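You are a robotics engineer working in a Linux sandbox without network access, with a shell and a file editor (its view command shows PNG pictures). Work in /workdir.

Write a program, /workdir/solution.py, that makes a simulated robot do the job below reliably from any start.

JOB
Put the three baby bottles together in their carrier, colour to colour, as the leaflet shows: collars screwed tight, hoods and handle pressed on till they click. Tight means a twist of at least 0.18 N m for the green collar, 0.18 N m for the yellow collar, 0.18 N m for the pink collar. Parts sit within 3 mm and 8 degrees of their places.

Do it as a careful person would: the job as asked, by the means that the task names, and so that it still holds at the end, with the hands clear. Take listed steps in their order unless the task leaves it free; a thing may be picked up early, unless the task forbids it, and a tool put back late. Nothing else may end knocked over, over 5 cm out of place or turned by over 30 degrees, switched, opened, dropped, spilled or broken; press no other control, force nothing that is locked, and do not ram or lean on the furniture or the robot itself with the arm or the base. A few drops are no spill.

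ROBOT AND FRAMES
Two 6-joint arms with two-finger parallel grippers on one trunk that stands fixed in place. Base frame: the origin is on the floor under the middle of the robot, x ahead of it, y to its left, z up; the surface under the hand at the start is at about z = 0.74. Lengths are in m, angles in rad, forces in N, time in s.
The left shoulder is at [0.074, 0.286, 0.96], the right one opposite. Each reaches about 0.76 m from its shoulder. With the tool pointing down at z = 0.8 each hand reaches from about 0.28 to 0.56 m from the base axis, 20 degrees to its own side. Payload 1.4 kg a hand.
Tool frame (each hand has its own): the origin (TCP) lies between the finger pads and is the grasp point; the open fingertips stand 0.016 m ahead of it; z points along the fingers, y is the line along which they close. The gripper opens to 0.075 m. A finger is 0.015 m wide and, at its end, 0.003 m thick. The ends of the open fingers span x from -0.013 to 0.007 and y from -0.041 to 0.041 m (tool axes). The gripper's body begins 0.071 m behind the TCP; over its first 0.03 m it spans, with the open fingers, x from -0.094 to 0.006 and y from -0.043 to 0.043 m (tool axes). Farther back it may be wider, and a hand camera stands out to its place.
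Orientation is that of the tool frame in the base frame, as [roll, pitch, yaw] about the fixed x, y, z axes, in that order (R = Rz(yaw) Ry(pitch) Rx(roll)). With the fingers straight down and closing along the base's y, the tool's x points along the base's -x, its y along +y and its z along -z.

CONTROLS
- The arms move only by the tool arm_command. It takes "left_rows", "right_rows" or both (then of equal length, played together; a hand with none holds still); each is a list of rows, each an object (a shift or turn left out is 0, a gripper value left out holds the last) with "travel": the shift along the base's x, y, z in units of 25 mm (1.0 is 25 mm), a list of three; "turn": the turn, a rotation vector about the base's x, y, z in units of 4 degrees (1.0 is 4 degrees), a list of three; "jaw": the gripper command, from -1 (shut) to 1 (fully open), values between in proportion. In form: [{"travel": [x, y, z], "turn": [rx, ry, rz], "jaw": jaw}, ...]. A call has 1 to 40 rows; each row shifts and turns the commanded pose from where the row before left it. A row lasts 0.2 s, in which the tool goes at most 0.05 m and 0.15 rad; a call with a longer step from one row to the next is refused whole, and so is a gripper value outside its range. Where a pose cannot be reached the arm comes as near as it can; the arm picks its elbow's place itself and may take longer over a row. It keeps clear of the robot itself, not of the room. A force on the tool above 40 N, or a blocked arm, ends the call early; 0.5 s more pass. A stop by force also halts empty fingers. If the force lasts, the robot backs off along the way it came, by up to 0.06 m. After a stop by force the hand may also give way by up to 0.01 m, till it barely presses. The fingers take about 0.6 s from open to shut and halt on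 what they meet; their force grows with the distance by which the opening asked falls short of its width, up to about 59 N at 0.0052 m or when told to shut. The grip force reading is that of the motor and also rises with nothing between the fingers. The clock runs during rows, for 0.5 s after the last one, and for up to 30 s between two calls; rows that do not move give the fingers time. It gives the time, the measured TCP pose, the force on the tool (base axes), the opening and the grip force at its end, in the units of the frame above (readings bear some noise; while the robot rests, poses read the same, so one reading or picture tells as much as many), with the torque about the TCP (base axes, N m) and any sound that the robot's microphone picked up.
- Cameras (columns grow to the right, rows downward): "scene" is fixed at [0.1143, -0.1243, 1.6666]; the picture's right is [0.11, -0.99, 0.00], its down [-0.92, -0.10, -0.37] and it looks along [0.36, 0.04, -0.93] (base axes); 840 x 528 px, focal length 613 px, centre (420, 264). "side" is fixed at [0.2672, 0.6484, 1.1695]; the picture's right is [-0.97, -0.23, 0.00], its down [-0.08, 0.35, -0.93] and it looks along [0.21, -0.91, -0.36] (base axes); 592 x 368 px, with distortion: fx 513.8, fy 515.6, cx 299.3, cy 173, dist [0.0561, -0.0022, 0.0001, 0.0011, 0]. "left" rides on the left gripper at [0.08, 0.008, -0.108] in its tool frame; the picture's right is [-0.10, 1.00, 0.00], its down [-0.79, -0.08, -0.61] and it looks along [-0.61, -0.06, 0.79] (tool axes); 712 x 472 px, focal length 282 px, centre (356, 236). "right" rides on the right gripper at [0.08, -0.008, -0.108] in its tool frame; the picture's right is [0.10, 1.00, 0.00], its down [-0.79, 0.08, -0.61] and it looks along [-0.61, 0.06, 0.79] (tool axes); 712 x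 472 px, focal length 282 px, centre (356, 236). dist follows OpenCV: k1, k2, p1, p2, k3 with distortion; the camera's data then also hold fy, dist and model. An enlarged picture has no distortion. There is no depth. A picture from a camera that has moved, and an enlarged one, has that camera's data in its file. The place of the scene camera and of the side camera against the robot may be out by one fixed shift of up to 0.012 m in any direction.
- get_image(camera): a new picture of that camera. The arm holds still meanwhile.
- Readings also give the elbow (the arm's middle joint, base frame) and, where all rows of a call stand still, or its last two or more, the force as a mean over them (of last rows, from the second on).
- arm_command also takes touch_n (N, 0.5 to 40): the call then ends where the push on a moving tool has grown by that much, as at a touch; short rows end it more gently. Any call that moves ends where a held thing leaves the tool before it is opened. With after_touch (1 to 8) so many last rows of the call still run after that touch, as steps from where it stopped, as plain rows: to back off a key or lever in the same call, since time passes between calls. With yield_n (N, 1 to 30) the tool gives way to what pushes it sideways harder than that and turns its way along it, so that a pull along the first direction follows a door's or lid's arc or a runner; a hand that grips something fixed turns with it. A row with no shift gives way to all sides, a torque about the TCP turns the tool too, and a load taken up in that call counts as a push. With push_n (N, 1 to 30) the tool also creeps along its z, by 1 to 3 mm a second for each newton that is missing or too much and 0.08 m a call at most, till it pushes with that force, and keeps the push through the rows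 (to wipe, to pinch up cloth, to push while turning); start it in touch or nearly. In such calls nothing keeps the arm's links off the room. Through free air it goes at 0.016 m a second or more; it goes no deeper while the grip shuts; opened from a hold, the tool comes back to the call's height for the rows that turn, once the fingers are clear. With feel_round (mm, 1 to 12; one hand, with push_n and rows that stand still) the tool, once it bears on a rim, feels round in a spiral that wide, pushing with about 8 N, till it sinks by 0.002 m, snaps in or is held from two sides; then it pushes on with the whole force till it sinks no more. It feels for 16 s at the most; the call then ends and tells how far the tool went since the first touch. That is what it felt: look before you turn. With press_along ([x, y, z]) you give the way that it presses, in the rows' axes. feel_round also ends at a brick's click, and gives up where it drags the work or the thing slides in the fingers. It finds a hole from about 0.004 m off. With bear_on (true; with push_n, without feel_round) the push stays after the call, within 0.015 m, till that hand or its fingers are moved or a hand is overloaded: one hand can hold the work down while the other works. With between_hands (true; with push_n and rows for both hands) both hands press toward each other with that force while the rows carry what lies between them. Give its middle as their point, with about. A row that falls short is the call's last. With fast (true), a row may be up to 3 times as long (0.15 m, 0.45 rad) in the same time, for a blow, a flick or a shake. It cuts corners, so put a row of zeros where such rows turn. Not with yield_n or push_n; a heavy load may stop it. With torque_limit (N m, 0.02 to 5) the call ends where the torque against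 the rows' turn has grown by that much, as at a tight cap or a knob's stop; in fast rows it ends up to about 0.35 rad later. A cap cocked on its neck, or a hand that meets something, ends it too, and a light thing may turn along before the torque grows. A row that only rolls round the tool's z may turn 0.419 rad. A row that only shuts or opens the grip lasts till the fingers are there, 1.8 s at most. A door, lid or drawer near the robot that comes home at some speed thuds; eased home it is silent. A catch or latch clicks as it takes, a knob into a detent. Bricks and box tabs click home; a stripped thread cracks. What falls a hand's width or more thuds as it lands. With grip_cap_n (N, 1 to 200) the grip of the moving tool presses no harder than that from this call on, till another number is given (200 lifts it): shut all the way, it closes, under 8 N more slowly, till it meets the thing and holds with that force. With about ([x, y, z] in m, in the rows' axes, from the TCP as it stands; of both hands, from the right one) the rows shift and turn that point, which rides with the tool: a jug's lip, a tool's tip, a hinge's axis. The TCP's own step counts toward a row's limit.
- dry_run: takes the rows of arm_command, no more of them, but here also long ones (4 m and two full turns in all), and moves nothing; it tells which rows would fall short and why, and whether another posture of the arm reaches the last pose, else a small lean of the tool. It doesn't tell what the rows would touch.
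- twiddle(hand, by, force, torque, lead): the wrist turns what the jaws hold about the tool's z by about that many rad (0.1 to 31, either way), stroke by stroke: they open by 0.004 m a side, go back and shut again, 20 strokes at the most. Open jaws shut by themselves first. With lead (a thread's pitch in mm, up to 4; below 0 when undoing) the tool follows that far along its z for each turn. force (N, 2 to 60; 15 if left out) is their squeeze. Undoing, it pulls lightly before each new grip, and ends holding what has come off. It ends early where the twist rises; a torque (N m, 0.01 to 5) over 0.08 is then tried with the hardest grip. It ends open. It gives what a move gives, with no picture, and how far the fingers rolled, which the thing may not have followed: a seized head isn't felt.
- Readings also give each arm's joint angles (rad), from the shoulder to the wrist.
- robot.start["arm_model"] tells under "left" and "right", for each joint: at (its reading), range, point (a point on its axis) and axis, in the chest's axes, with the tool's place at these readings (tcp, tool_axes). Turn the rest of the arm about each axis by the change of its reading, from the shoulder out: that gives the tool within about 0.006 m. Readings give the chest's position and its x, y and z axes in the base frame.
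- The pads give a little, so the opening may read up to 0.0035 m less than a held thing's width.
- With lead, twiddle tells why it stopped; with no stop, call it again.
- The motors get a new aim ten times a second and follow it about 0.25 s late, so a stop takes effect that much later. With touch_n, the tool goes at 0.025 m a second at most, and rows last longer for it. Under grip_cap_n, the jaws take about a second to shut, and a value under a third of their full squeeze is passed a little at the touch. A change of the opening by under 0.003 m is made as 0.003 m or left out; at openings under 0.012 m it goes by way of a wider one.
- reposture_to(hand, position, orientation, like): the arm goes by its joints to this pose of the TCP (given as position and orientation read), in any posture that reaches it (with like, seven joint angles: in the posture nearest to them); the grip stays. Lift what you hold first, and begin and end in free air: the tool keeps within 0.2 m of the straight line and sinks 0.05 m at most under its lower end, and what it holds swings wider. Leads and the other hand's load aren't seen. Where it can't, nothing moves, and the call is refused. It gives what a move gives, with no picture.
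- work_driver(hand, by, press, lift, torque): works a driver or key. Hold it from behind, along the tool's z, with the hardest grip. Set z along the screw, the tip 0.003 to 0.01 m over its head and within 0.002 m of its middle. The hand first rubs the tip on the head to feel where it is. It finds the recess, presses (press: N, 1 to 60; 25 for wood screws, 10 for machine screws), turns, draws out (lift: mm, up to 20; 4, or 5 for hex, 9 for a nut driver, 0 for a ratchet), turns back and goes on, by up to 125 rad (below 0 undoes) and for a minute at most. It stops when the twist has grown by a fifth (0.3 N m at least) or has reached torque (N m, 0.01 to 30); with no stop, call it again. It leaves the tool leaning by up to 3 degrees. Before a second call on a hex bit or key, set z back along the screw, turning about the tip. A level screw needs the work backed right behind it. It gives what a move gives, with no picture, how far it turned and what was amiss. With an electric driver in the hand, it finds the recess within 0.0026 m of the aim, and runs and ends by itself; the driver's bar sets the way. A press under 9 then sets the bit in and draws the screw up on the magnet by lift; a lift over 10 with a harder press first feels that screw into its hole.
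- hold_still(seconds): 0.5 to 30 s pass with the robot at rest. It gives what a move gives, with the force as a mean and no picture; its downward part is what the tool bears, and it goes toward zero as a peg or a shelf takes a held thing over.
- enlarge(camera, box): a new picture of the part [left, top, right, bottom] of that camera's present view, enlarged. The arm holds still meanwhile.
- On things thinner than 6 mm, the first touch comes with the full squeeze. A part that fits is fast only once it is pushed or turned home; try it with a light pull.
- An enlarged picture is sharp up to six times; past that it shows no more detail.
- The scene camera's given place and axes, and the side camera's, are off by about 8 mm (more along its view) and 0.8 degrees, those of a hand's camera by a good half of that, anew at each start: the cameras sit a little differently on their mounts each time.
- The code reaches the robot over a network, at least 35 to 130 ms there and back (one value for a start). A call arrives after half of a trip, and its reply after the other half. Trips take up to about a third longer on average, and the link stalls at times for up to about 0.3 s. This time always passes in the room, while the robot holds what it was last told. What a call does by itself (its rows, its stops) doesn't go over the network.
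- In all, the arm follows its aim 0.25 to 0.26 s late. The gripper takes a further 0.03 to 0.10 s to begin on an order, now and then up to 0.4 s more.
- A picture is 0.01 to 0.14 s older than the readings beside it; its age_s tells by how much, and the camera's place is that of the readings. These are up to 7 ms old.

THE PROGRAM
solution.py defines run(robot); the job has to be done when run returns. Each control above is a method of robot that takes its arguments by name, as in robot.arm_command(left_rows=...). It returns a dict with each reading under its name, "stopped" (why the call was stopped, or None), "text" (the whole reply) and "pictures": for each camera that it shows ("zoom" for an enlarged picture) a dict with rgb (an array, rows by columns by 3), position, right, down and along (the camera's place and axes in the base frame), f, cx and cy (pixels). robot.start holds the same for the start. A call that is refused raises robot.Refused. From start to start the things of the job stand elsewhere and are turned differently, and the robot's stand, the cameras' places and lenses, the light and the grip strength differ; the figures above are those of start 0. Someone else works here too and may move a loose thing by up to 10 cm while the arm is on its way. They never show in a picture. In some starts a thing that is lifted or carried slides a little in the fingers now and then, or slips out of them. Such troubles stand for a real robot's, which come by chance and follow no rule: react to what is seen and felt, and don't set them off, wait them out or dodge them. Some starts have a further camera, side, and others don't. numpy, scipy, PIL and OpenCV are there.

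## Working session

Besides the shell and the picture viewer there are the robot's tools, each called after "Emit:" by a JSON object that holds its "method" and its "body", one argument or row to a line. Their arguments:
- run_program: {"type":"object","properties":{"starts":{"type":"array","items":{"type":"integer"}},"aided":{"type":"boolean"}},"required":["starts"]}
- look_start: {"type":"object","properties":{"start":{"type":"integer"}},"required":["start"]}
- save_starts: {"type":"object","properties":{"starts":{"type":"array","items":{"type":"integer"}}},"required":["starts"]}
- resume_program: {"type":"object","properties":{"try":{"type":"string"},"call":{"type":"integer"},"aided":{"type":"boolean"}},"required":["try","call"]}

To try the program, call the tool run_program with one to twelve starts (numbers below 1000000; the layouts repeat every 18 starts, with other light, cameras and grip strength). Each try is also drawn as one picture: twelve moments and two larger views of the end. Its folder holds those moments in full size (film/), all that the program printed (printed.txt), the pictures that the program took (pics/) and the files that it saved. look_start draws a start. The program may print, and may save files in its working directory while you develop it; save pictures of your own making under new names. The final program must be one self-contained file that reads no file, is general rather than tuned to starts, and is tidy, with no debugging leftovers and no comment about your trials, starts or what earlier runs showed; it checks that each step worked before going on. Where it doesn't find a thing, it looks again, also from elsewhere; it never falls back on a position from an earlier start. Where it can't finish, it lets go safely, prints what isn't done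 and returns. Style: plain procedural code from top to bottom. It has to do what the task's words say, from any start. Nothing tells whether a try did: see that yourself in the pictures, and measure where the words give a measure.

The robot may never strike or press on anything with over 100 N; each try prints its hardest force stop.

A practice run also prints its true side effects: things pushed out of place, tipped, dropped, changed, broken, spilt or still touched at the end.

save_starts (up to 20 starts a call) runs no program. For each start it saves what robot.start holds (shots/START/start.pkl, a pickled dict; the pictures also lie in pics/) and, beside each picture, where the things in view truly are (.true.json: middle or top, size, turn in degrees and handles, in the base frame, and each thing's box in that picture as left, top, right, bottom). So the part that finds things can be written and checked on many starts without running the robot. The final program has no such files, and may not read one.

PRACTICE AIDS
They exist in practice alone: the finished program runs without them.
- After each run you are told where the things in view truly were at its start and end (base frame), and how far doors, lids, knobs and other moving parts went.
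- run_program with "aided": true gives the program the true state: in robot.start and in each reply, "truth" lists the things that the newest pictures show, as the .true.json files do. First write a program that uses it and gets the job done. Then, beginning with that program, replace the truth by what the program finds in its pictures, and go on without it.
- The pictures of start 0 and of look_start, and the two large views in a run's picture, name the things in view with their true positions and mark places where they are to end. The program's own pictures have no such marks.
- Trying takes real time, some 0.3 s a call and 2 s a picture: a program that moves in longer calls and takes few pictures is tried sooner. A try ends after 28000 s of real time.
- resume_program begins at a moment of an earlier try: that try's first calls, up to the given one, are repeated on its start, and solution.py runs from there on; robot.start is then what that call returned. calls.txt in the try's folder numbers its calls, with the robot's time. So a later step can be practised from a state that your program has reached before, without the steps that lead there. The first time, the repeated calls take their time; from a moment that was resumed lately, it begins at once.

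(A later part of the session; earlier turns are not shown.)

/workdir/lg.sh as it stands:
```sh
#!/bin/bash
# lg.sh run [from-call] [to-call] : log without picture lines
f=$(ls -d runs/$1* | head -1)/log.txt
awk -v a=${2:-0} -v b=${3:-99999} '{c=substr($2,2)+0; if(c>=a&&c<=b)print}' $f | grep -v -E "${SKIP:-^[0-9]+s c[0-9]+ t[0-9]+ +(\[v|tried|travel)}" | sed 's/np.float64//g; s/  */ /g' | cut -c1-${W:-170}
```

Emit:
{"method": "run_program", "body": {
  "starts": [63,81,74,80,75,72,66,67,68,69],
  "aided": true
}}

```text
start 63: the program ran to its end; ended at 2039 s after 1236 calls; force stops 0; side effects: none; picture: runs/052_start63/film.png
truly, at the start (base frame, m): bottle carrier middle [0.577, -0.041, 0.753], turned -89.0 degrees; green baby bottle middle [0.678, -0.091, 0.796], turned 72.0 degrees; vent insert middle [0.691, 0.011, 0.749], turned 72.0 degrees; bottle teat middle [0.471, 0.056, 0.758], turned -146.0 degrees; yellow baby bottle middle [0.348, -0.131, 0.796], turned -104.0 degrees; vent insert middle [0.552, -0.213, 0.749], turned 67.0 degrees; bottle teat middle [0.569, 0.118, 0.758], turned 165.0 degrees; pink baby bottle middle [0.406, 0.171, 0.796], turned 63.0 degrees; vent insert middle [0.326, -0.25, 0.749], turned -136.0 degrees; bottle teat middle [0.384, 0.081, 0.758], turned -65.0 degrees; green collar middle [0.473, -0.117, 0.749], turned -145.0 degrees; green hood middle [0.671, -0.258, 0.763], turned -82.0 degrees; yellow collar middle [0.319, 0.019, 0.749], turned 178.0 degrees; yellow hood middle [0.598, -0.289, 0.763], turned -96.0 degrees; pink collar middle [0.464, -0.02, 0.749], turned -180.0 degrees; pink hood middle [0.437, -0.24, 0.763], turned 92.0 degrees
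truly, at the end (base frame, m): bottle carrier middle [0.576, -0.043, 0.753], turned -90.0 degrees; green baby bottle middle [0.555, 0.034, 0.803], turned 160.0 degrees; vent insert middle [0.556, 0.034, 0.857], turned 167.0 degrees; bottle teat middle [0.556, -0.044, 0.879], turned -84.0 degrees; yellow baby bottle middle [0.557, -0.043, 0.803], turned 89.0 degrees; vent insert middle [0.557, -0.118, 0.857], turned -162.0 degrees; bottle teat middle [0.556, 0.033, 0.879], turned 138.0 degrees; pink baby bottle middle [0.556, -0.118, 0.803], turned 131.0 degrees; vent insert middle [0.557, -0.043, 0.857], turned 64.0 degrees; bottle teat middle [0.557, -0.118, 0.879], turned -39.0 degrees; green collar middle [0.555, 0.034, 0.858], turned -68.0 degrees; green hood middle [0.555, 0.034, 0.882], turned -42.0 degrees; yellow collar middle [0.557, -0.043, 0.858], turned -173.0 degrees; yellow hood middle [0.557, -0.043, 0.882], turned -49.0 degrees; pink collar middle [0.556, -0.118, 0.858], turned -59.0 degrees; pink hood middle [0.556, -0.118, 0.882], turned 163.0 degrees
c32 SHIFT amber teat [0.572 0.119 0.74 ] [-0.  0.  1.] cost=10.96 hand=left tilt=0.68 turn=1.05 0.0085 <shift c32>
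c45 FORGET amber teat [ 0.421 -0.082  0.743]
c53 SHIFT blue vent [0.693 0.012 0.74 ] [0. 0. 1.] cost=15.07 hand=left tilt=0.84 turn=-0.17 0.0060 <shift c53>
c64 BALK blue vent left 0.79 None
c130 SHIFT blue vent [0.694 0.014 0.74 ] [0.01  0.001 1.   ] cost=19.58 hand=left tilt=0.84 turn=-0.17 0.0060 <shift c130>
c132 BALK blue vent left 0.95 None
c132 SHIFT blue vent [0.694 0.014 0.74 ] [0.01  0.001 1.   ] cost=24.58 hand=left tilt=0.84 turn=-0.17 0.0060 <shift c132>
c146 FORGET blue vent [ 0.381 -0.139  0.742]
c215 NO ROUTE right [0.55  0.037 0.863] (5, np.float64(0.6696066377672125)) None
c215 NOT OVER False 0.93 0.72
c399 MOVED amber teat [0.384 0.084 0.74 ] [0.394 0.045 0.74 ] [v121 right ]
c401 MOVED amber teat [0.394 0.044 0.74 ] [0.405 0.006 0.74 ] [v123 right ]
All three bottles are put together in the carrier.
real 3056s calls 1236 cpu 328 rss 241

start 81: the program ran to its end; ended at 3254 s after 1322 calls; force stops 1, the hardest at 40 N; side effects: none; picture: runs/052_start81/film.png
truly, at the start (base frame, m): bottle carrier middle [0.577, -0.041, 0.753], turned -89.0 degrees; green baby bottle middle [0.678, -0.091, 0.796], turned 72.0 degrees; vent insert middle [0.691, 0.011, 0.749], turned 72.0 degrees; bottle teat middle [0.471, 0.056, 0.758], turned -146.0 degrees; yellow baby bottle middle [0.348, -0.131, 0.796], turned -104.0 degrees; vent insert middle [0.552, -0.213, 0.749], turned 67.0 degrees; bottle teat middle [0.569, 0.118, 0.758], turned 165.0 degrees; pink baby bottle middle [0.406, 0.171, 0.796], turned 63.0 degrees; vent insert middle [0.326, -0.25, 0.749], turned -136.0 degrees; bottle teat middle [0.384, 0.081, 0.758], turned -65.0 degrees; green collar middle [0.473, -0.117, 0.749], turned -145.0 degrees;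 green hood middle [0.671, -0.258, 0.763], turned -82.0 degrees; yellow collar middle [0.319, 0.019, 0.749], turned 178.0 degrees; yellow hood middle [0.598, -0.289, 0.763], turned -96.0 degrees; pink collar middle [0.464, -0.02, 0.749], turned -180.0 degrees; pink hood middle [0.437, -0.24, 0.763], turned 92.0 degrees
truly, at the end (base frame, m): bottle carrier middle [0.575, -0.042, 0.753], turned -89.0 degrees; green baby bottle middle [0.554, 0.034, 0.803], turned 146.0 degrees; vent insert middle [0.381, 0.049, 0.763], turned 171.0 degrees; bottle teat middle [0.377, 0.025, 0.762], turned -180.0 degrees; yellow baby bottle middle [0.389, 0.102, 0.764], turned 171.0 degrees; vent insert middle [0.556, -0.119, 0.857], turned -151.0 degrees; bottle teat middle [0.555, 0.034, 0.879], turned 129.0 degrees; pink baby bottle middle [0.556, -0.119, 0.803], turned 138.0 degrees; vent insert middle [0.555, 0.034, 0.857], turned 45.0 degrees; bottle teat middle [0.556, -0.119, 0.879], turned -62.0 degrees; green collar middle [0.554, 0.034, 0.858], turned -79.0 degrees; green hood middle [0.671, -0.258, 0.763], turned -82.0 degrees; yellow collar middle [0.38, 0.043, 0.764], turned 171.0 degrees; yellow hood middle [0.598, -0.289, 0.763], turned -96.0 degrees; pink collar middle [0.556, -0.119, 0.858], turned -72.0 degrees; pink hood middle [0.437, -0.24, 0.763], turned 92.0 degrees
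c23 SHIFT amber teat [0.57  0.116 0.74 ] [-0.  0.  1.] cost=10.87 hand=left tilt=0.68 turn=1.05 0.0085 <shift c23>
c39 FORGET amber teat [ 0.422 -0.083  0.743]
c47 SHIFT blue vent [0.692 0.007 0.74 ] [ 0. -0.  1.] cost=15.03 hand=left tilt=0.84 turn=-0.17 0.0060 <shift c47>
c62 FORGET blue vent [ 0.379 -0.021  0.741]
c171 NO ROUTE right [0.549 0.026 0.857] (5, np.float64(0.6779216410956985)) None
c171 NOT OVER False 0.94 1.00
c841 BALK yellow collar right 0.0000 None
c857 FORGET yellow collar [ 0.555 -0.051  0.855]
c878 NOT OVER True 0.80 0.14
c887 NOT OVER True 0.79 0.14
c896 NOT OVER True 0.78 0.15
c919 FORGET yellow collar [0.379 0.04  0.748]
c927 FORGET yellow bottle [ 0.555 -0.052  0.747]
c987 NO ROUTE right [ 0.432 -0.127  1.   ] (1, np.float64(0.45204852617857544)) None
c1045 NO ROUTE right [ 0.432 -0.127  1.   ] (1, np.float64(0.4537644875304219)) None
c1056 TROUBLE Traceback (most recent call last):
  File "/workdir/src/i_steps.py", line 484, in attempt
    step()
    ~~~~^^
  File "/workdir/src/i_steps.py", line 494, in assemble
    if not advance() and
Stopped: not found: yellow bottle, yellow collar
c1119 NO ROUTE right [ 0.432 -0.127  1.   ] (1, np.float64(0.40607208900844544)) None
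c1178 NO ROUTE right [ 0.432 -0.127  1.   ] (1, np.float64(0.45448426805122455)) None
c1189 TROUBLE Traceback (most recent call last):
  File "/workdir/src/i_steps.py", line 484, in attempt
    step()
    ~~~~^^
  File "/workdir/src/i_steps.py", line 494, in assemble
    if not advance() and
Stopped: not found: yellow bottle, yellow collar
c1252 NO ROUTE right [ 0.432 -0.127  1.   ] (1, np.float64(0.44774182972459814)) None
c1310 NO ROUTE right [ 0.432 -0.127  1.   ] (1, np.float64(0.4597388826736046)) None
c1321 TROUBLE Traceback (most recent call last):
  File "/workdir/src/i_steps.py", line 484, in attempt
    step()
    ~~~~^^
  File "/workdir/src/i_steps.py", line 494, in assemble
    if not advance() and
Stopped: not found: yellow bottle, yellow collar
Not done: yellow bottle, yellow collar, green hood, yellow hood, pink hood, white handle, tightening the yellow collar
real 4643s calls 1322 cpu 1641 rss 249

start 74: the program ran to its end; ended at 1979 s after 1149 calls; force stops 0; side effects: none; picture: runs/052_start74/film.png
truly, at the start (base frame, m): bottle carrier middle [0.582, -0.005, 0.753], turned -90.0 degrees; green baby bottle middle [0.615, 0.189, 0.796], turned 56.0 degrees; vent insert middle [0.717, 0.006, 0.749], turned 16.0 degrees; bottle teat middle [0.495, 0.222, 0.758], turned 109.0 degrees; yellow baby bottle middle [0.382, 0.203, 0.796], turned 130.0 degrees; vent insert middle [0.442, 0.073, 0.749], turned 161.0 degrees; bottle teat middle [0.523, 0.154, 0.758], turned -112.0 degrees; pink baby bottle middle [0.692, 0.081, 0.796], turned -176.0 degrees; vent insert middle [0.345, -0.125, 0.749], turned 114.0 degrees; bottle teat middle [0.433, -0.054, 0.758], turned 159.0 degrees; green collar middle [0.389, -0.25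, 0.749], turned -95.0 degrees; green hood middle [0.677, -0.159, 0.763], turned 12.0 degrees; yellow collar middle [0.372, 0.051, 0.749], turned -24.0 degrees; yellow hood middle [0.509, -0.253, 0.763], turned 165.0 degrees; pink collar middle [0.45, -0.18, 0.749], turned 172.0 degrees; pink hood middle [0.325, -0.32, 0.763], turned 106.0 degrees
truly, at the end (base frame, m): bottle carrier middle [0.578, -0.01, 0.753], turned -91.0 degrees; green baby bottle middle [0.56, 0.066, 0.803], turned 127.0 degrees; vent insert middle [0.557, -0.086, 0.857], turned -140.0 degrees; bottle teat middle [0.559, -0.01, 0.879], turned 90.0 degrees; yellow baby bottle middle [0.559, -0.01, 0.803], turned -164.0 degrees; vent insert middle [0.559, -0.01, 0.857], turned -26.0 degrees; bottle teat middle [0.561, 0.066, 0.879], turned 60.0 degrees; pink baby bottle middle [0.556, -0.086, 0.803], turned -113.0 degrees; vent insert middle [0.56, 0.066, 0.857], turned 9.0 degrees; bottle teat middle [0.557, -0.086, 0.879], turned -125.0 degrees; green collar middle [0.56, 0.066, 0.858], turned 61.0 degrees; green hood middle [0.56, 0.066, 0.883], turned 57.0 degrees; yellow collar middle [0.559, -0.01, 0.858], turned 42.0 degrees; yellow hood middle [0.559, -0.01, 0.882], turned -111.0 degrees; pink collar middle [0.556, -0.086, 0.858], turned -90.0 degrees; pink hood middle [0.556, -0.086, 0.882], turned -167.0 degrees
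c38 SHIFT pink bottle [0.694 0.084 0.74 ] [-0.001 -0.     1.   ] cost=4.15 hand=left tilt=0.89 turn=0.17 0.0620 <shift c38>
c56 FORGET pink bottle [ 0.482 -0.001  0.742]
c64 SHIFT green bottle [0.617 0.192 0.74 ] [-0.    -0.001  1.   ] cost=4.38 hand=left tilt=0.73 turn=0.52 0.0620 <shift c64>
c79 FORGET green bottle [ 0.378 -0.022  0.741]
c87 SWEEP blue vent (np.float64(15.30737695785395), ('left', -1, np.float64(-0.17453292519943295), np.float64(1.0471975511965976), 0.084)) <sweep c87>
c96 FORGET blue vent [0.721 0.006 0.74 ]
c104 SHIFT white handle [ 0.591 -0.154  0.74 ] [-0.002 -0.     1.   ] cost=2.67 hand=right tilt=0.68 turn=0.0000 0.16 <shift c104>
c119 FORGET white handle [0.42  0.022 0.742]
c176 SHIFT blue vent [ 0.691 -0.068  0.74 ] [ 0.001 -0.     1.   ] cost=13.62 hand=right tilt=0.84 turn=0.17 0.0060 <shift c176>
c190 FORGET blue vent [ 0.418 -0.119  0.741]
All three bottles are put together in the carrier.
real 3021s calls 1149 cpu 425 rss 241

start 80: the program ran to its end; ended at 1780 s after 1104 calls; force stops 0; side effects: none; picture: runs/052_start80/film.png
truly, at the start (base frame, m): bottle carrier middle [0.533, -0.005, 0.753], turned -90.0 degrees; green baby bottle middle [0.268, 0.245, 0.796], turned -174.0 degrees; vent insert middle [0.375, -0.191, 0.749], turned 129.0 degrees; bottle teat middle [0.419, 0.252, 0.758], turned 154.0 degrees; yellow baby bottle middle [0.403, 0.176, 0.796], turned 4.0 degrees; vent insert middle [0.355, -0.1, 0.749], turned 127.0 degrees; bottle teat middle [0.282, 0.041, 0.758], turned 10.0 degrees; pink baby bottle middle [0.501, 0.217, 0.796], turned 82.0 degrees; vent insert middle [0.293, -0.233, 0.749], turned 118.0 degrees; bottle teat middle [0.289, 0.176, 0.758], turned 160.0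 degrees; green collar middle [0.432, -0.083, 0.749], turned 86.0 degrees; green hood middle [0.586, -0.193, 0.763], turned 2.0 degrees; yellow collar middle [0.37, 0.082, 0.749], turned -52.0 degrees; yellow hood middle [0.443, -0.167, 0.763], turned -84.0 degrees; pink collar middle [0.384, 0.005, 0.749], turned 172.0 degrees; pink hood middle [0.623, -0.035, 0.763], turned -92.0 degrees
truly, at the end (base frame, m): bottle carrier middle [0.53, -0.005, 0.753], turned -90.0 degrees; green baby bottle middle [0.51, 0.071, 0.803], turned -56.0 degrees; vent insert middle [0.511, -0.005, 0.857], turned -62.0 degrees; bottle teat middle [0.51, -0.082, 0.879], turned 119.0 degrees; yellow baby bottle middle [0.51, -0.005, 0.803], turned 142.0 degrees; vent insert middle [0.51, -0.082, 0.857], turned -147.0 degrees; bottle teat middle [0.511, -0.005, 0.879], turned -177.0 degrees; pink baby bottle middle [0.51, -0.081, 0.803], turned -170.0 degrees; vent insert middle [0.51, 0.071, 0.857], turned -24.0 degrees; green collar middle [0.51, 0.071, 0.858], turned 115.0 degrees; green hood middle [0.51, 0.071, 0.882], turned 20.0 degrees; yellow collar middle [0.51, -0.005, 0.858], turned 95.0 degrees; yellow hood middle [0.51, -0.005, 0.882], turned -39.0 degrees; pink collar middle [0.51, -0.081, 0.858], turned -80.0 degrees; pink hood middle [0.51, -0.081, 0.882], turned -113.0 degrees; carrier handle middle [0.565, -0.005, 0.835], turned 161.0 degrees
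c101 SHIFT pink hood [ 0.631 -0.035  0.74 ] [-0.001 -0.001  1.   ] cost=12.72 hand=right tilt=0.68 turn=0.52 0.0030 <shift c101>
c115 FORGET pink hood [ 0.321 -0.019  0.738]
c289 BALK amber teat right 0.96 None
c289 NOT HELD amber teat 0.0293 6.50 0.96
c291 FORGET amber teat [0.295 0.177 0.74 ]
c395 BALK amber teat right 0.95 None
All three bottles are put together in the carrier.
real 2815s calls 1104 cpu 259 rss 241

start 75: the program ran to its end; ended at 1839 s after 1075 calls; force stops 0; side effects: none; picture: runs/052_start75/film.png
truly, at the start (base frame, m): bottle carrier middle [0.623, 0.047, 0.753], turned -91.0 degrees; green baby bottle middle [0.514, 0.226, 0.796], turned -10.0 degrees; vent insert middle [0.387, 0.012, 0.749], turned 104.0 degrees; bottle teat middle [0.529, 0.289, 0.758], turned -88.0 degrees; yellow baby bottle middle [0.385, 0.099, 0.796], turned -64.0 degrees; vent insert middle [0.536, -0.037, 0.749], turned -1.0 degrees; bottle teat middle [0.391, -0.088, 0.758], turned 126.0 degrees; pink baby bottle middle [0.73, 0.255, 0.796], turned 29.0 degrees; vent insert middle [0.376, -0.242, 0.749], turned 49.0 degrees; bottle teat middle [0.464, -0.051, 0.758], turned -78.0 degrees; green collar middle [0.493, 0.131, 0.749], turned -9.0 degrees; green hood middle [0.736, -0.075, 0.763], turned -151.0 degrees; yellow collar middle [0.347, 0.234, 0.749], turned 96.0 degrees; yellow hood middle [0.62, -0.163, 0.763], turned -79.0 degrees; pink collar middle [0.521, 0.044, 0.749], turned 142.0 degrees; pink hood middle [0.48, -0.152, 0.763], turned 91.0 degrees
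truly, at the end (base frame, m): bottle carrier middle [0.618, 0.045, 0.753], turned -90.0 degrees; green baby bottle middle [0.599, 0.121, 0.803], turned 80.0 degrees; vent insert middle [0.6, 0.121, 0.857], turned -83.0 degrees; bottle teat middle [0.599, 0.046, 0.879], turned -113.0 degrees; yellow baby bottle middle [0.599, 0.046, 0.803], turned -6.0 degrees; vent insert middle [0.598, -0.031, 0.857], turned 146.0 degrees; bottle teat middle [0.6, 0.121, 0.879], turned -135.0 degrees; pink baby bottle middle [0.598, -0.031, 0.803], turned 136.0 degrees; vent insert middle [0.599, 0.046, 0.857], turned -140.0 degrees; bottle teat middle [0.599, -0.031, 0.879], turned -39.0 degrees; green collar middle [0.599, 0.121, 0.858], turned 68.0 degrees; green hood middle [0.599, 0.122, 0.883], turned -94.0 degrees; yellow collar middle [0.599, 0.046, 0.858], turned 89.0 degrees; yellow hood middle [0.599, 0.046, 0.882], turned -84.0 degrees; pink collar middle [0.598, -0.031, 0.858], turned -148.0 degrees; pink hood middle [0.598, -0.031, 0.882], turned 90.0 degrees
c532 MOVED pink collar [0.52  0.042 0.74 ] [0.483 0.013 0.74 ] [v172 right bo0.29/42]
c534 MOVED pink collar [0.483 0.013 0.74 ] [ 0.442 -0.019  0.74 ] [v174 right ]
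c924 SHIFT green hood [ 0.735 -0.078  0.74 ] [0.002 0.002 1.   ] cost=15.24 hand=right tilt=0.99 turn=0.0000 0.0280 <shift c924>
c942 FORGET green hood [0.461 0.003 0.74 ]
All three bottles are put together in the carrier.
real 2798s calls 1075 cpu 275 rss 241

start 72: the program ran to its end; ended at 1787 s after 1049 calls; force stops 0; side effects: none; picture: runs/052_start72/film.png
truly, at the start (base frame, m): bottle carrier middle [0.541, -0.102, 0.753], turned -91.0 degrees; green baby bottle middle [0.564, 0.07, 0.796], turned 32.0 degrees; vent insert middle [0.27, -0.057, 0.749], turned 95.0 degrees; bottle teat middle [0.403, 0.004, 0.758], turned 17.0 degrees; yellow baby bottle middle [0.419, 0.123, 0.796], turned 146.0 degrees; vent insert middle [0.299, -0.263, 0.749], turned 97.0 degrees; bottle teat middle [0.339, 0.101, 0.758], turned -174.0 degrees; pink baby bottle middle [0.655, 0.108, 0.796], turned -172.0 degrees; vent insert middle [0.641, -0.209, 0.749], turned 138.0 degrees; bottle teat middle [0.636, -0.132, 0.758], turned -140.0 degrees; green collar middle [0.323, 0.011, 0.749], turned -106.0 degrees; green hood middle [0.628, -0.334, 0.763], turned -98.0 degrees; yellow collar middle [0.379, -0.071, 0.749], turned 63.0 degrees; yellow hood middle [0.482, -0.278, 0.763], turned 141.0 degrees; pink collar middle [0.397, -0.252, 0.749], turned -83.0 degrees; pink hood middle [0.302, -0.17, 0.763], turned -168.0 degrees
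truly, at the end (base frame, m): bottle carrier middle [0.538, -0.102, 0.753], turned -91.0 degrees; green baby bottle middle [0.519, -0.025, 0.803], turned 90.0 degrees; vent insert middle [0.52, -0.025, 0.857], turned -73.0 degrees; bottle teat middle [0.518, -0.177, 0.879], turned 24.0 degrees; yellow baby bottle middle [0.518, -0.102, 0.803], turned -151.0 degrees; vent insert middle [0.519, -0.102, 0.857], turned -83.0 degrees; bottle teat middle [0.52, -0.025, 0.879], turned -170.0 degrees; pink baby bottle middle [0.517, -0.177, 0.803], turned -77.0 degrees; vent insert middle [0.518, -0.177, 0.857], turned -133.0 degrees; bottle teat middle [0.519, -0.102, 0.879], turned -157.0 degrees; green collar middle [0.519, -0.025, 0.858], turned 61.0 degrees; green hood middle [0.519, -0.025, 0.882], turned -100.0 degrees; yellow collar middle [0.518, -0.102, 0.858], turned -176.0 degrees; yellow hood middle [0.518, -0.102, 0.882], turned -177.0 degrees; pink collar middle [0.517, -0.177, 0.858], turned 25.0 degrees; pink hood middle [0.517, -0.177, 0.882], turned 129.0 degrees
c211 SHIFT white handle [ 0.578 -0.256  0.74 ] [0. 0. 1.] cost=2.52 hand=right tilt=0.58 turn=0.0000 0.16 <shift c211>
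c229 FORGET white handle [ 0.299 -0.099  0.739]
c898 MOVED green hood [ 0.629 -0.339  0.74 ] [ 0.632 -0.285  0.74 ] [v281 right ]
c900 MOVED green hood [ 0.632 -0.285  0.74 ] [ 0.631 -0.267  0.74 ] [v283 right ]
All three bottles are put together in the carrier.
real 2748s calls 1049 cpu 263 rss 241

start 66: the program ran to its end; ended at 1877 s after 1192 calls; force stops 0; side effects: none; picture: runs/052_start66/film.png
truly, at the start (base frame, m): bottle carrier middle [0.532, 0.095, 0.753], turned -90.0 degrees; green baby bottle middle [0.486, 0.289, 0.796], turned 51.0 degrees; vent insert middle [0.292, 0.033, 0.749], turned 46.0 degrees; bottle teat middle [0.307, 0.32, 0.758], turned 141.0 degrees; yellow baby bottle middle [0.382, 0.308, 0.796], turned -166.0 degrees; vent insert middle [0.366, 0.112, 0.749], turned -50.0 degrees; bottle teat middle [0.353, -0.059, 0.758], turned 155.0 degrees; pink baby bottle middle [0.638, 0.233, 0.796], turned 159.0 degrees; vent insert middle [0.444, -0.089, 0.749], turned 91.0 degrees; bottle teat middle [0.321, 0.238, 0.758], turned -22.0 degrees; green collar middle [0.376, 0.01, 0.749], turned -106.0 degrees; green hood middle [0.639, 0.145, 0.763], turned 7.0 degrees; yellow collar middle [0.391, 0.186, 0.749], turned -148.0 degrees; yellow hood middle [0.649, 0.015, 0.763], turned -113.0 degrees; pink collar middle [0.6, 0.325, 0.749], turned 97.0 degrees; pink hood middle [0.622, -0.147, 0.763], turned 111.0 degrees
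truly, at the end (base frame, m): bottle carrier middle [0.53, 0.094, 0.753], turned -90.0 degrees; green baby bottle middle [0.51, 0.17, 0.803], turned 127.0 degrees; vent insert middle [0.51, 0.094, 0.857], turned -106.0 degrees; bottle teat middle [0.51, 0.171, 0.879], turned -116.0 degrees; yellow baby bottle middle [0.51, 0.094, 0.803], turned -152.0 degrees; vent insert middle [0.511, 0.018, 0.857], turned 41.0 degrees; bottle teat middle [0.511, 0.094, 0.879], turned -135.0 degrees; pink baby bottle middle [0.511, 0.018, 0.803], turned -111.0 degrees; vent insert middle [0.51, 0.17, 0.857], turned -130.0 degrees; bottle teat middle [0.511, 0.018, 0.879], turned -22.0 degrees; green collar middle [0.51, 0.17, 0.858], turned 43.0 degrees; green hood middle [0.51, 0.17, 0.882], turned 23.0 degrees; yellow collar middle [0.51, 0.094, 0.858], turned -12.0 degrees; yellow hood middle [0.51, 0.094, 0.882], turned -139.0 degrees; pink collar middle [0.511, 0.018, 0.858], turned 111.0 degrees; pink hood middle [0.511, 0.018, 0.882], turned -170.0 degrees
c883 FORGET green hood [ 0.428 -0.043  0.747]
c949 FORGET green hood [ 0.423 -0.041  0.743]
All three bottles are put together in the carrier.
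real 3028s calls 1192 cpu 356 rss 241

start 67: the program ran to its end; ended at 1780 s after 1084 calls; force stops 0; side effects: none; picture: runs/052_start67/film.png
truly, at the start (base frame, m): bottle carrier middle [0.58, 0.055, 0.753], turned 92.0 degrees; green baby bottle middle [0.494, 0.229, 0.796], turned 27.0 degrees; vent insert middle [0.325, -0.006, 0.749], turned -49.0 degrees; bottle teat middle [0.291, 0.147, 0.758], turned 46.0 degrees; yellow baby bottle middle [0.401, 0.144, 0.796], turned -153.0 degrees; vent insert middle [0.501, -0.153, 0.749], turned 23.0 degrees; bottle teat middle [0.336, 0.226, 0.758], turned -60.0 degrees; pink baby bottle middle [0.618, 0.218, 0.796], turned 169.0 degrees; vent insert middle [0.355, -0.188, 0.749], turned -5.0 degrees; bottle teat middle [0.409, 0.245, 0.758], turned -62.0 degrees; green collar middle [0.418, 0.067, 0.749], turned -90.0 degrees; green hood middle [0.471, -0.065, 0.763], turned -162.0 degrees; yellow collar middle [0.344, -0.089, 0.749], turned -170.0 degrees; yellow hood middle [0.291, -0.221, 0.763], turned 108.0 degrees; pink collar middle [0.478, 0.148, 0.749], turned 69.0 degrees; pink hood middle [0.432, -0.146, 0.763], turned -34.0 degrees
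truly, at the end (base frame, m): bottle carrier middle [0.576, 0.055, 0.753], turned 92.0 degrees; green baby bottle middle [0.597, -0.021, 0.803], turned 155.0 degrees; vent insert middle [0.592, 0.132, 0.857], turned 127.0 degrees; bottle teat middle [0.598, -0.021, 0.879], turned -18.0 degrees; yellow baby bottle middle [0.595, 0.055, 0.803], turned -38.0 degrees; vent insert middle [0.598, -0.021, 0.857], turned -162.0 degrees; bottle teat middle [0.595, 0.056, 0.879], turned -87.0 degrees; pink baby bottle middle [0.592, 0.131, 0.803], turned -132.0 degrees; vent insert middle [0.595, 0.056, 0.857], turned 175.0 degrees; bottle teat middle [0.593, 0.132, 0.879], turned -90.0 degrees; green collar middle [0.597, -0.021, 0.858], turned -6.0 degrees; green hood middle [0.597, -0.021, 0.882], turned -155.0 degrees; yellow collar middle [0.595, 0.055, 0.858], turned 23.0 degrees; yellow hood middle [0.595, 0.055, 0.883], turned -152.0 degrees; pink collar middle [0.592, 0.131, 0.858], turned 145.0 degrees; pink hood middle [0.592, 0.131, 0.882], turned -49.0 degrees
c250 BALK blue vent right 0.0000 None
All three bottles are put together in the carrier.
real 2811s calls 1084 cpu 249 rss 241

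start 68: the program ran to its end; ended at 1993 s after 1193 calls; force stops 0; side effects: none; picture: runs/052_start68/film.png
truly, at the start (base frame, m): bottle carrier middle [0.482, 0.045, 0.753], turned -90.0 degrees; green baby bottle middle [0.507, 0.219, 0.796], turned -77.0 degrees; vent insert middle [0.314, 0.021, 0.749], turned 17.0 degrees; bottle teat middle [0.299, 0.11, 0.758], turned 38.0 degrees; yellow baby bottle middle [0.42, 0.273, 0.796], turned -113.0 degrees; vent insert middle [0.217, 0.057, 0.749], turned 160.0 degrees; bottle teat middle [0.285, 0.287, 0.758], turned 87.0 degrees; pink baby bottle middle [0.295, 0.196, 0.796], turned -144.0 degrees; vent insert middle [0.414, -0.161, 0.749], turned -56.0 degrees; bottle teat middle [0.38, 0.104, 0.758], turned 17.0 degrees; green collar middle [0.366, -0.057, 0.749], turned 76.0 degrees; green hood middle [0.51, -0.124, 0.763], turned 103.0 degrees; yellow collar middle [0.376, 0.173, 0.749], turned 90.0 degrees; yellow hood middle [0.306, -0.174, 0.763], turned 180.0 degrees; pink collar middle [0.584, 0.127, 0.749], turned 86.0 degrees; pink hood middle [0.279, -0.042, 0.763], turned -74.0 degrees
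truly, at the end (base frame, m): bottle carrier middle [0.478, 0.046, 0.753], turned -89.0 degrees; green baby bottle middle [0.457, 0.122, 0.803], turned -1.0 degrees; vent insert middle [0.46, -0.031, 0.857], turned 94.0 degrees; yellow baby bottle middle [0.458, 0.046, 0.803], turned -93.0 degrees; vent insert middle [0.458, 0.122, 0.857], turned 175.0 degrees; bottle teat middle [0.458, 0.122, 0.879], turned 76.0 degrees; pink baby bottle middle [0.459, -0.031, 0.803], turned -68.0 degrees; vent insert middle [0.459, 0.046, 0.857], turned 121.0 degrees; bottle teat middle [0.459, 0.046, 0.879], turned 74.0 degrees; green collar middle [0.457, 0.122, 0.858], turned 174.0 degrees; green hood middle [0.457, 0.122, 0.882], turned 149.0 degrees; yellow collar middle [0.458, 0.046, 0.858], turned 163.0 degrees; yellow hood middle [0.458, 0.046, 0.882], turned -139.0 degrees; pink collar middle [0.459, -0.031, 0.858], turned 155.0 degrees; pink hood middle [0.459, -0.031, 0.882], turned -57.0 degrees; carrier handle middle [0.514, 0.046, 0.835], turned -83.0 degrees
loat64(0.6873504302415631)) None
c222 BALK blue vent left 0.0000 None
c223 NO ROUTE right [0.222 0.053 0.799] (1, np.float64(0.36964463742450504)) None
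c223 BALK blue vent right 0.0000 None
c223 NO ROUTE left [0.217 0.059 0.8  ] (1, np.float64(0.36964463742450504)) None
c223 BALK blue vent left 0.0000 None
c223 NO ROUTE right [0.218 0.05  0.798] (1, np.float64(0.36964463742450504)) None
c223 BALK blue vent right 0.0000 None
c223 NO ROUTE left [0.221 0.064 0.798] (1, np.float64(0.36964463742450504)) None
c223 BALK blue vent left 0.0000 None
c223 NO ROUTE right [0.222 0.053 0.799] (1, np.float64(0.36964463742450504)) None
c223 BALK blue vent right 0.0000 None
c223 SHIFT blue vent [0.217 0.058 0.74 ] [-0.  0.  1.] cost=17.77 hand=right tilt=0.26 turn=0.35 0.0060 <shift c223>
c223 NO ROUTE right [0.217 0.056 0.8  ] (1, np.float64(0.36964463742450504)) None
c223 BALK blue vent right 0.0000 None
c223 SHIFT blue vent [0.217 0.058 0.74 ] [-0.  0.  1.] cost=19.66 hand=left tilt=0.79 turn=-0.70 0.0060 <shift c223>
c223 NO ROUTE left [0.218 0.065 0.798] (1, np.float64(0.36964463742450504)) None
c223 BALK blue vent left 0.0000 None
c223 SHIFT blue vent [0.217 0.058 0.74 ] [-0.  0.  1.] cost=22.22 hand=left tilt=0.26 turn=-0.52 0.0060 <shift c223>
c223 NO ROUTE left [0.217 0.059 0.8  ] (1, np.float64(0.36964463742450504)) None
c223 BALK blue vent left 0.0000 None
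c223 SHIFT blue vent [0.217 0.058 0.74 ] [-0.  0.  1.] cost=22.72 hand=right tilt=0.31 turn=0.35 0.0060 <shift c223>
c223 NO ROUTE right [0.217 0.056 0.8  ] (1, np.float64(0.36964463742450504)) None
c223 BALK blue vent right 0.0000 None
c223 SHIFT blue vent [0.217 0.058 0.74 ] [-0.  0.  1.] cost=24.83 hand=right tilt=0.79 turn=0.52 0.0060 <shift c223>
c223 NO ROUTE right [0.218 0.051 0.798] (1, np.float64(0.36964463742450504)) None
c223 BALK blue vent right 0.0000 None
c223 SHIFT blue vent [0.217 0.058 0.74 ] [-0.  0.  1.] cost=25.54 hand=left tilt=0.84 turn=-0.70 0.0060 <shift c223>
c223 NO ROUTE left [0.218 0.065 0.798] (1, np.float64(0.36964463742450504)) None
c223 BALK blue vent left 0.0000 None
c223 SHIFT pink hood [ 0.28  -0.042  0.74 ] [-0.    -0.001  1.   ] cost=8.40 hand=left tilt=0.52 turn=-0.35 0.0030 <shift c223>
c237 FORGET pink hood [0.342 0.022 0.741]
c245 SHIFT blue vent [0.217 0.058 0.74 ] [-0.  0.  1.] cost=24.65 hand=right tilt=0.84 turn=1.22 0.0060 <shift c245>
c261 FORGET blue vent [0.299 0.179 0.741]
All three bottles are put together in the carrier.
real 3036s calls 1193 cpu 367 rss 242

start 69: the program ran to its end; ended at 2209 s after 1037 calls; force stops 0; side effects: none; picture: runs/052_start69/film.png
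truly, at the start (base frame, m): bottle carrier middle [0.554, -0.137, 0.753], turned -94.0 degrees; green baby bottle middle [0.571, 0.045, 0.796], turned 56.0 degrees; vent insert middle [0.349, 0.063, 0.749], turned 101.0 degrees; bottle teat middle [0.452, -0.037, 0.758], turned -140.0 degrees; yellow baby bottle middle [0.471, 0.085, 0.796], turned -94.0 degrees; vent insert middle [0.467, -0.304, 0.749], turned 71.0 degrees; bottle teat middle [0.392, -0.043, 0.758], turned 4.0 degrees; pink baby bottle middle [0.661, 0.036, 0.796], turned -116.0 degrees; vent insert middle [0.34, -0.17, 0.749], turned -32.0 degrees; bottle teat middle [0.386, 0.145, 0.758], turned 160.0 degrees; green collar middle [0.661, -0.237, 0.749], turned 15.0 degrees; green hood middle [0.727, -0.335, 0.763], turned -3.0 degrees; yellow collar middle [0.312, -0.022, 0.749], turned 88.0 degrees; yellow hood middle [0.349, -0.107, 0.763], turned 3.0 degrees; pink collar middle [0.426, -0.105, 0.749], turned -164.0 degrees; pink hood middle [0.427, -0.18, 0.763], turned 55.0 degrees
truly, at the end (base frame, m): bottle carrier middle [0.551, -0.138, 0.753], turned -96.0 degrees; green baby bottle middle [0.454, -0.022, 0.764], turned 73.0 degrees; vent insert middle [0.401, -0.006, 0.763], turned 75.0 degrees; bottle teat middle [0.532, -0.136, 0.879], turned -144.0 degrees; yellow baby bottle middle [0.531, -0.136, 0.803], turned -119.0 degrees; vent insert middle [0.523, -0.212, 0.857], turned -173.0 degrees; bottle teat middle [0.524, -0.212, 0.879], turned -32.0 degrees; pink baby bottle middle [0.523, -0.212, 0.803], turned 16.0 degrees; vent insert middle [0.531, -0.136, 0.857], turned -59.0 degrees; bottle teat middle [0.378, 0.001, 0.762], turned 73.0 degrees; green collar middle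 [0.398, -0.005, 0.764], turned 73.0 degrees; green hood middle [0.727, -0.335, 0.763], turned -3.0 degrees; yellow collar middle [0.312, -0.022, 0.749], turned 88.0 degrees; yellow hood middle [0.349, -0.107, 0.763], turned 3.0 degrees; pink collar middle [0.523, -0.212, 0.858], turned -129.0 degrees; pink hood middle [0.427, -0.18, 0.763], turned 55.0 degrees
c230 BALK blue vent left 0.0000 None
c623 NOT TIGHT TRUE [0.454, -0.022] z0.73 y73.0 t90
c624 LOST green bottle [ 0.542 -0.05   0.79 ]
c627 FORGET green bottle [ 0.542 -0.05   0.815]
c766 TROUBLE Traceback (most recent call last):
  File "/workdir/src/i_steps.py", line 484, in attempt
    step()
    ~~~~^^
  File "/workdir/src/i_steps.py", line 494, in assemble
    if not advance() and
Stopped: not found: green bottle
c901 TROUBLE Traceback (most recent call last):
  File "/workdir/src/i_steps.py", line 484, in attempt
    step()
    ~~~~^^
  File "/workdir/src/i_steps.py", line 494, in assemble
    if not advance() and
Stopped: not found: green bottle
c1036 TROUBLE Traceback (most recent call last):
  File "/workdir/src/i_steps.py", line 484, in attempt
    step()
    ~~~~^^
  File "/workdir/src/i_steps.py", line 494, in assemble
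    if not advance() and
Stopped: not found: green bottle
Not done: green bottle, yellow collar, green hood, yellow hood, pink hood, white handle, tightening the green collar, tightening the yellow collar
real 3218s calls 1037 cpu 931 rss 248
```

```bash
cd /workdir; SKIP='tried|home|creep|pre ' W=200 ./lg.sh 052_start69 540 640
```

```text
1383s c541 t884 [v168 left bo0.88/214 bo0.97/145 ho0.87/158 ca0.98/590]
1383s c541 t884 [v169 right co0.98/195 bo0.94/118 bo0.95/279 ca0.96/587]
1383s c541 t884 sits pink bottle 1.1 -0.3 0.2 0.96 TRUE [0.523, -0.212] z0.747 y16.0 t0
1385s c542 t888 == next green collar [ 0.666 -0.226] right 1.6 <collar c542>
1385s c542 t888 travel left [0.246 0.467 1.02 ] (4, (0.6311911357316367)) 15
1388s c543 t892 travel right [ 0.661 -0.229 0.8 ] (14, (0.3515077124977979)) 8
1390s c545 t894 [v170 right ]
1392s c547 t897 [v171 right co0.98/320 ho1.00/45]
1396s c550 t904 at green collar right tilt 33 turn 20 miss [ 0.8 -0.2 1.4] 0.97
1399s c553 t907 [v172 right co0.99/276]
1399s c553 t907 held [ 5.6 0. 17.9] [1.6 0. ] 0.0435 0.99
1400s c553 t907 travel right [ 0.538 -0.054 0.933] (15, (0.5178451709013343)) 12
1403s c554 t911 travel left [0.438 0.096 0.927] (1, (0.5304770252935832)) 14
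1408s c557 t915 [v173 left co0.92/142 bo0.87/219 bo0.98/109 bo0.87/219 ho0.90/20]
1408s c557 t915 [v174 right ]
1408s c557 t915 <over c557>
1413s c559 t915 [v175 left co0.99/90 bo0.81/390 bo0.90/126 bo0.71/130 ho0.88/42 te0.95/203]
1413s c559 t915 [v176 right co1.00/85 bo0.96/135 te0.99/199]
1413s c559 t915 top off amber teat [-0.409 0.357 0. ] 0.97
1435s c568 t931 [v177 left co0.22/183 bo0.86/370 bo0.89/171 bo0.44/227 ca0.68/19]
1435s c568 t931 [v178 right co0.18/247 bo0.95/63 bo0.41/266]
1436s c568 t931 refit green collar 0.93 [v179 left co0.97/201 bo0.86/370 bo0.89/171 bo0.44/227 ca0.68/19]
1436s c568 t931 refit green collar 0.93 [v180 right co0.91/261 bo0.95/63 bo0.41/266]
1436s c568 t931 refit green bottle 0.77 [v181 left co0.97/201 bo0.86/370 bo0.89/171 bo0.74/138 ca0.68/19]
1436s c568 t931 refit green bottle 0.77 [v182 right co0.91/261 bo0.95/63 bo0.78/186]
1436s c568 t931 off [ 0.5 -0.3 -1.3] 1.0 True 0.93 0.77
1454s c579 t948 [v183 left co0.98/199 bo0.85/396 bo0.93/163 bo0.78/209 ca0.55/20]
1454s c579 t948 [v184 right co0.94/264 bo0.97/63 bo0.85/234]
1454s c579 t948 off [-0.274 0.406 0.414] 0.3 True 0.96 0.82
1458s c582 t950 [v185 left co0.94/200 bo0.86/361 bo0.93/148 bo0.72/149 ca0.86/37]
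1458s c582 t950 [v186 right co0.86/259 bo0.99/73 bo0.83/224]
1458s c582 t950 sits green collar 0.2 -0.1 0.3 0.90 TRUE [0.538, -0.06] z0.855 y38.0 t0
1460s c583 t954 strokes cost=-3.53 hand=right tilt=0.63 turn=0.70 span=1.57
1460s c583 t954 travel left [0.246 0.467 1.02 ] (3, (0.5273232495044817)) 15
1462s c584 t957 travel right [ 0.539 -0.056 0.915] (5, (0.25077910939997666)) 5
1464s c586 t959 [v187 right ]
1466s c588 t961 [v188 right bo0.87/144 bo0.85/177 co0.85/253]
1466s c589 t962 at green collar right tilt 36 turn 40 miss [-0.1 0.3 2.5] 0.85
1485s c594 t971 [v189 right bo0.83/380 bo0.98/43 bo0.77/245 ca0.97/116 co0.90/250]
1485s c594 t971 stroke [ -0.9 0.6 107.6] 0.90 TRUE [0.539, -0.061] z0.854 y-52.0 t0
1489s c596 t976 [v190 right bo0.87/149 bo0.83/175 co0.83/251]
1520s c602 t986 [v191 right bo0.81/384 bo1.00/38 bo0.76/241 ca0.97/116 co0.84/251]
1520s c602 t986 stroke [ -1.1 0.6 106.8] 0.84 TRUE [0.539, -0.061] z0.853 y-141.0 t0
1524s c604 t991 [v192 right bo0.84/175 bo0.84/174 co0.83/247]
1543s c610 t1001 [v193 right bo0.85/400 bo0.97/33 bo0.77/244 ca0.94/128 co0.90/250]
1543s c610 t1001 stroke [ -1.1 0.6 106.1] 0.90 TRUE [0.539, -0.061] z0.853 y129.0 t0
1545s c611 t1004 <twisted c611>
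1545s c611 t1004 travel right [ 0.54 -0.055 0.939] (25, (0.3132939410256578)) 13
1548s c613 t1007 [v194 right ]
1551s c615 t1010 [v195 right bo0.78/143 bo0.78/508 ca0.82/11]
1556s c619 t1020 at green bottle right tilt 30 turn 20 miss [-0.7 -0.2 1.9] 0.78
1566s c622 t1023 [v196 right bo0.90/302 bo0.83/478 ca0.93/125]
1566s c622 t1023 held [ 58.2 0.4 109.6] [1. 0.2] 0.0435 0.83
1566s c622 t1023 travel right [ 0.35 -0.12 1.103] (18, (0.7295621380460071)) 20
1574s c623 t1026 REPLY stopped in row 6 (right hand): the held thing left the tool; the commanded pose is now the measured one thud []
1574s c623 t1026 NOT TIGHT TRUE [0.454, -0.022] z0.73 y73.0 t90
1574s c623 t1026 travel right [ 0.54 -0.053 0.909] (7, (0.2875150996753466)) 6
1575s c624 t1028 LOST green bottle [ 0.542 -0.05 0.79 ]
1580s c627 t1034 FORGET green bottle [ 0.542 -0.05 0.815]
1580s c627 t1034 travel right [ 0.246 -0.467 1.02 ] (3, (0.5958658643581467)) 15
1600s c632 t1038 searched scene [] [v197 scene ]
1601s c632 t1038 travel right [ 0.376 -0.028 0.871] (3, (0.5796775846877535)) 14
1610s c634 t1057 [v198 right ho0.00/4 bo0.27/215]
1617s c635 t1057 closely green bottle False [ 0.51 -0.029 0.756] [-0.908 0.306 0.286] [v199 right bo0.89/143 ho0.00/4 ho0.96/101 ho1.00/81 co0.92/131 ca0.84/167] TRUE [0.454, -0.022] z0.73 y73.0 t90
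1617s c635 t1057 travel right [ 0.246 -0.467 1.02 ] (3, (0.5923566747886835)) 14
1620s c636 t1066 travel left [0.353 0.238 1. ] (1, (0.25820079248920624)) 8
```

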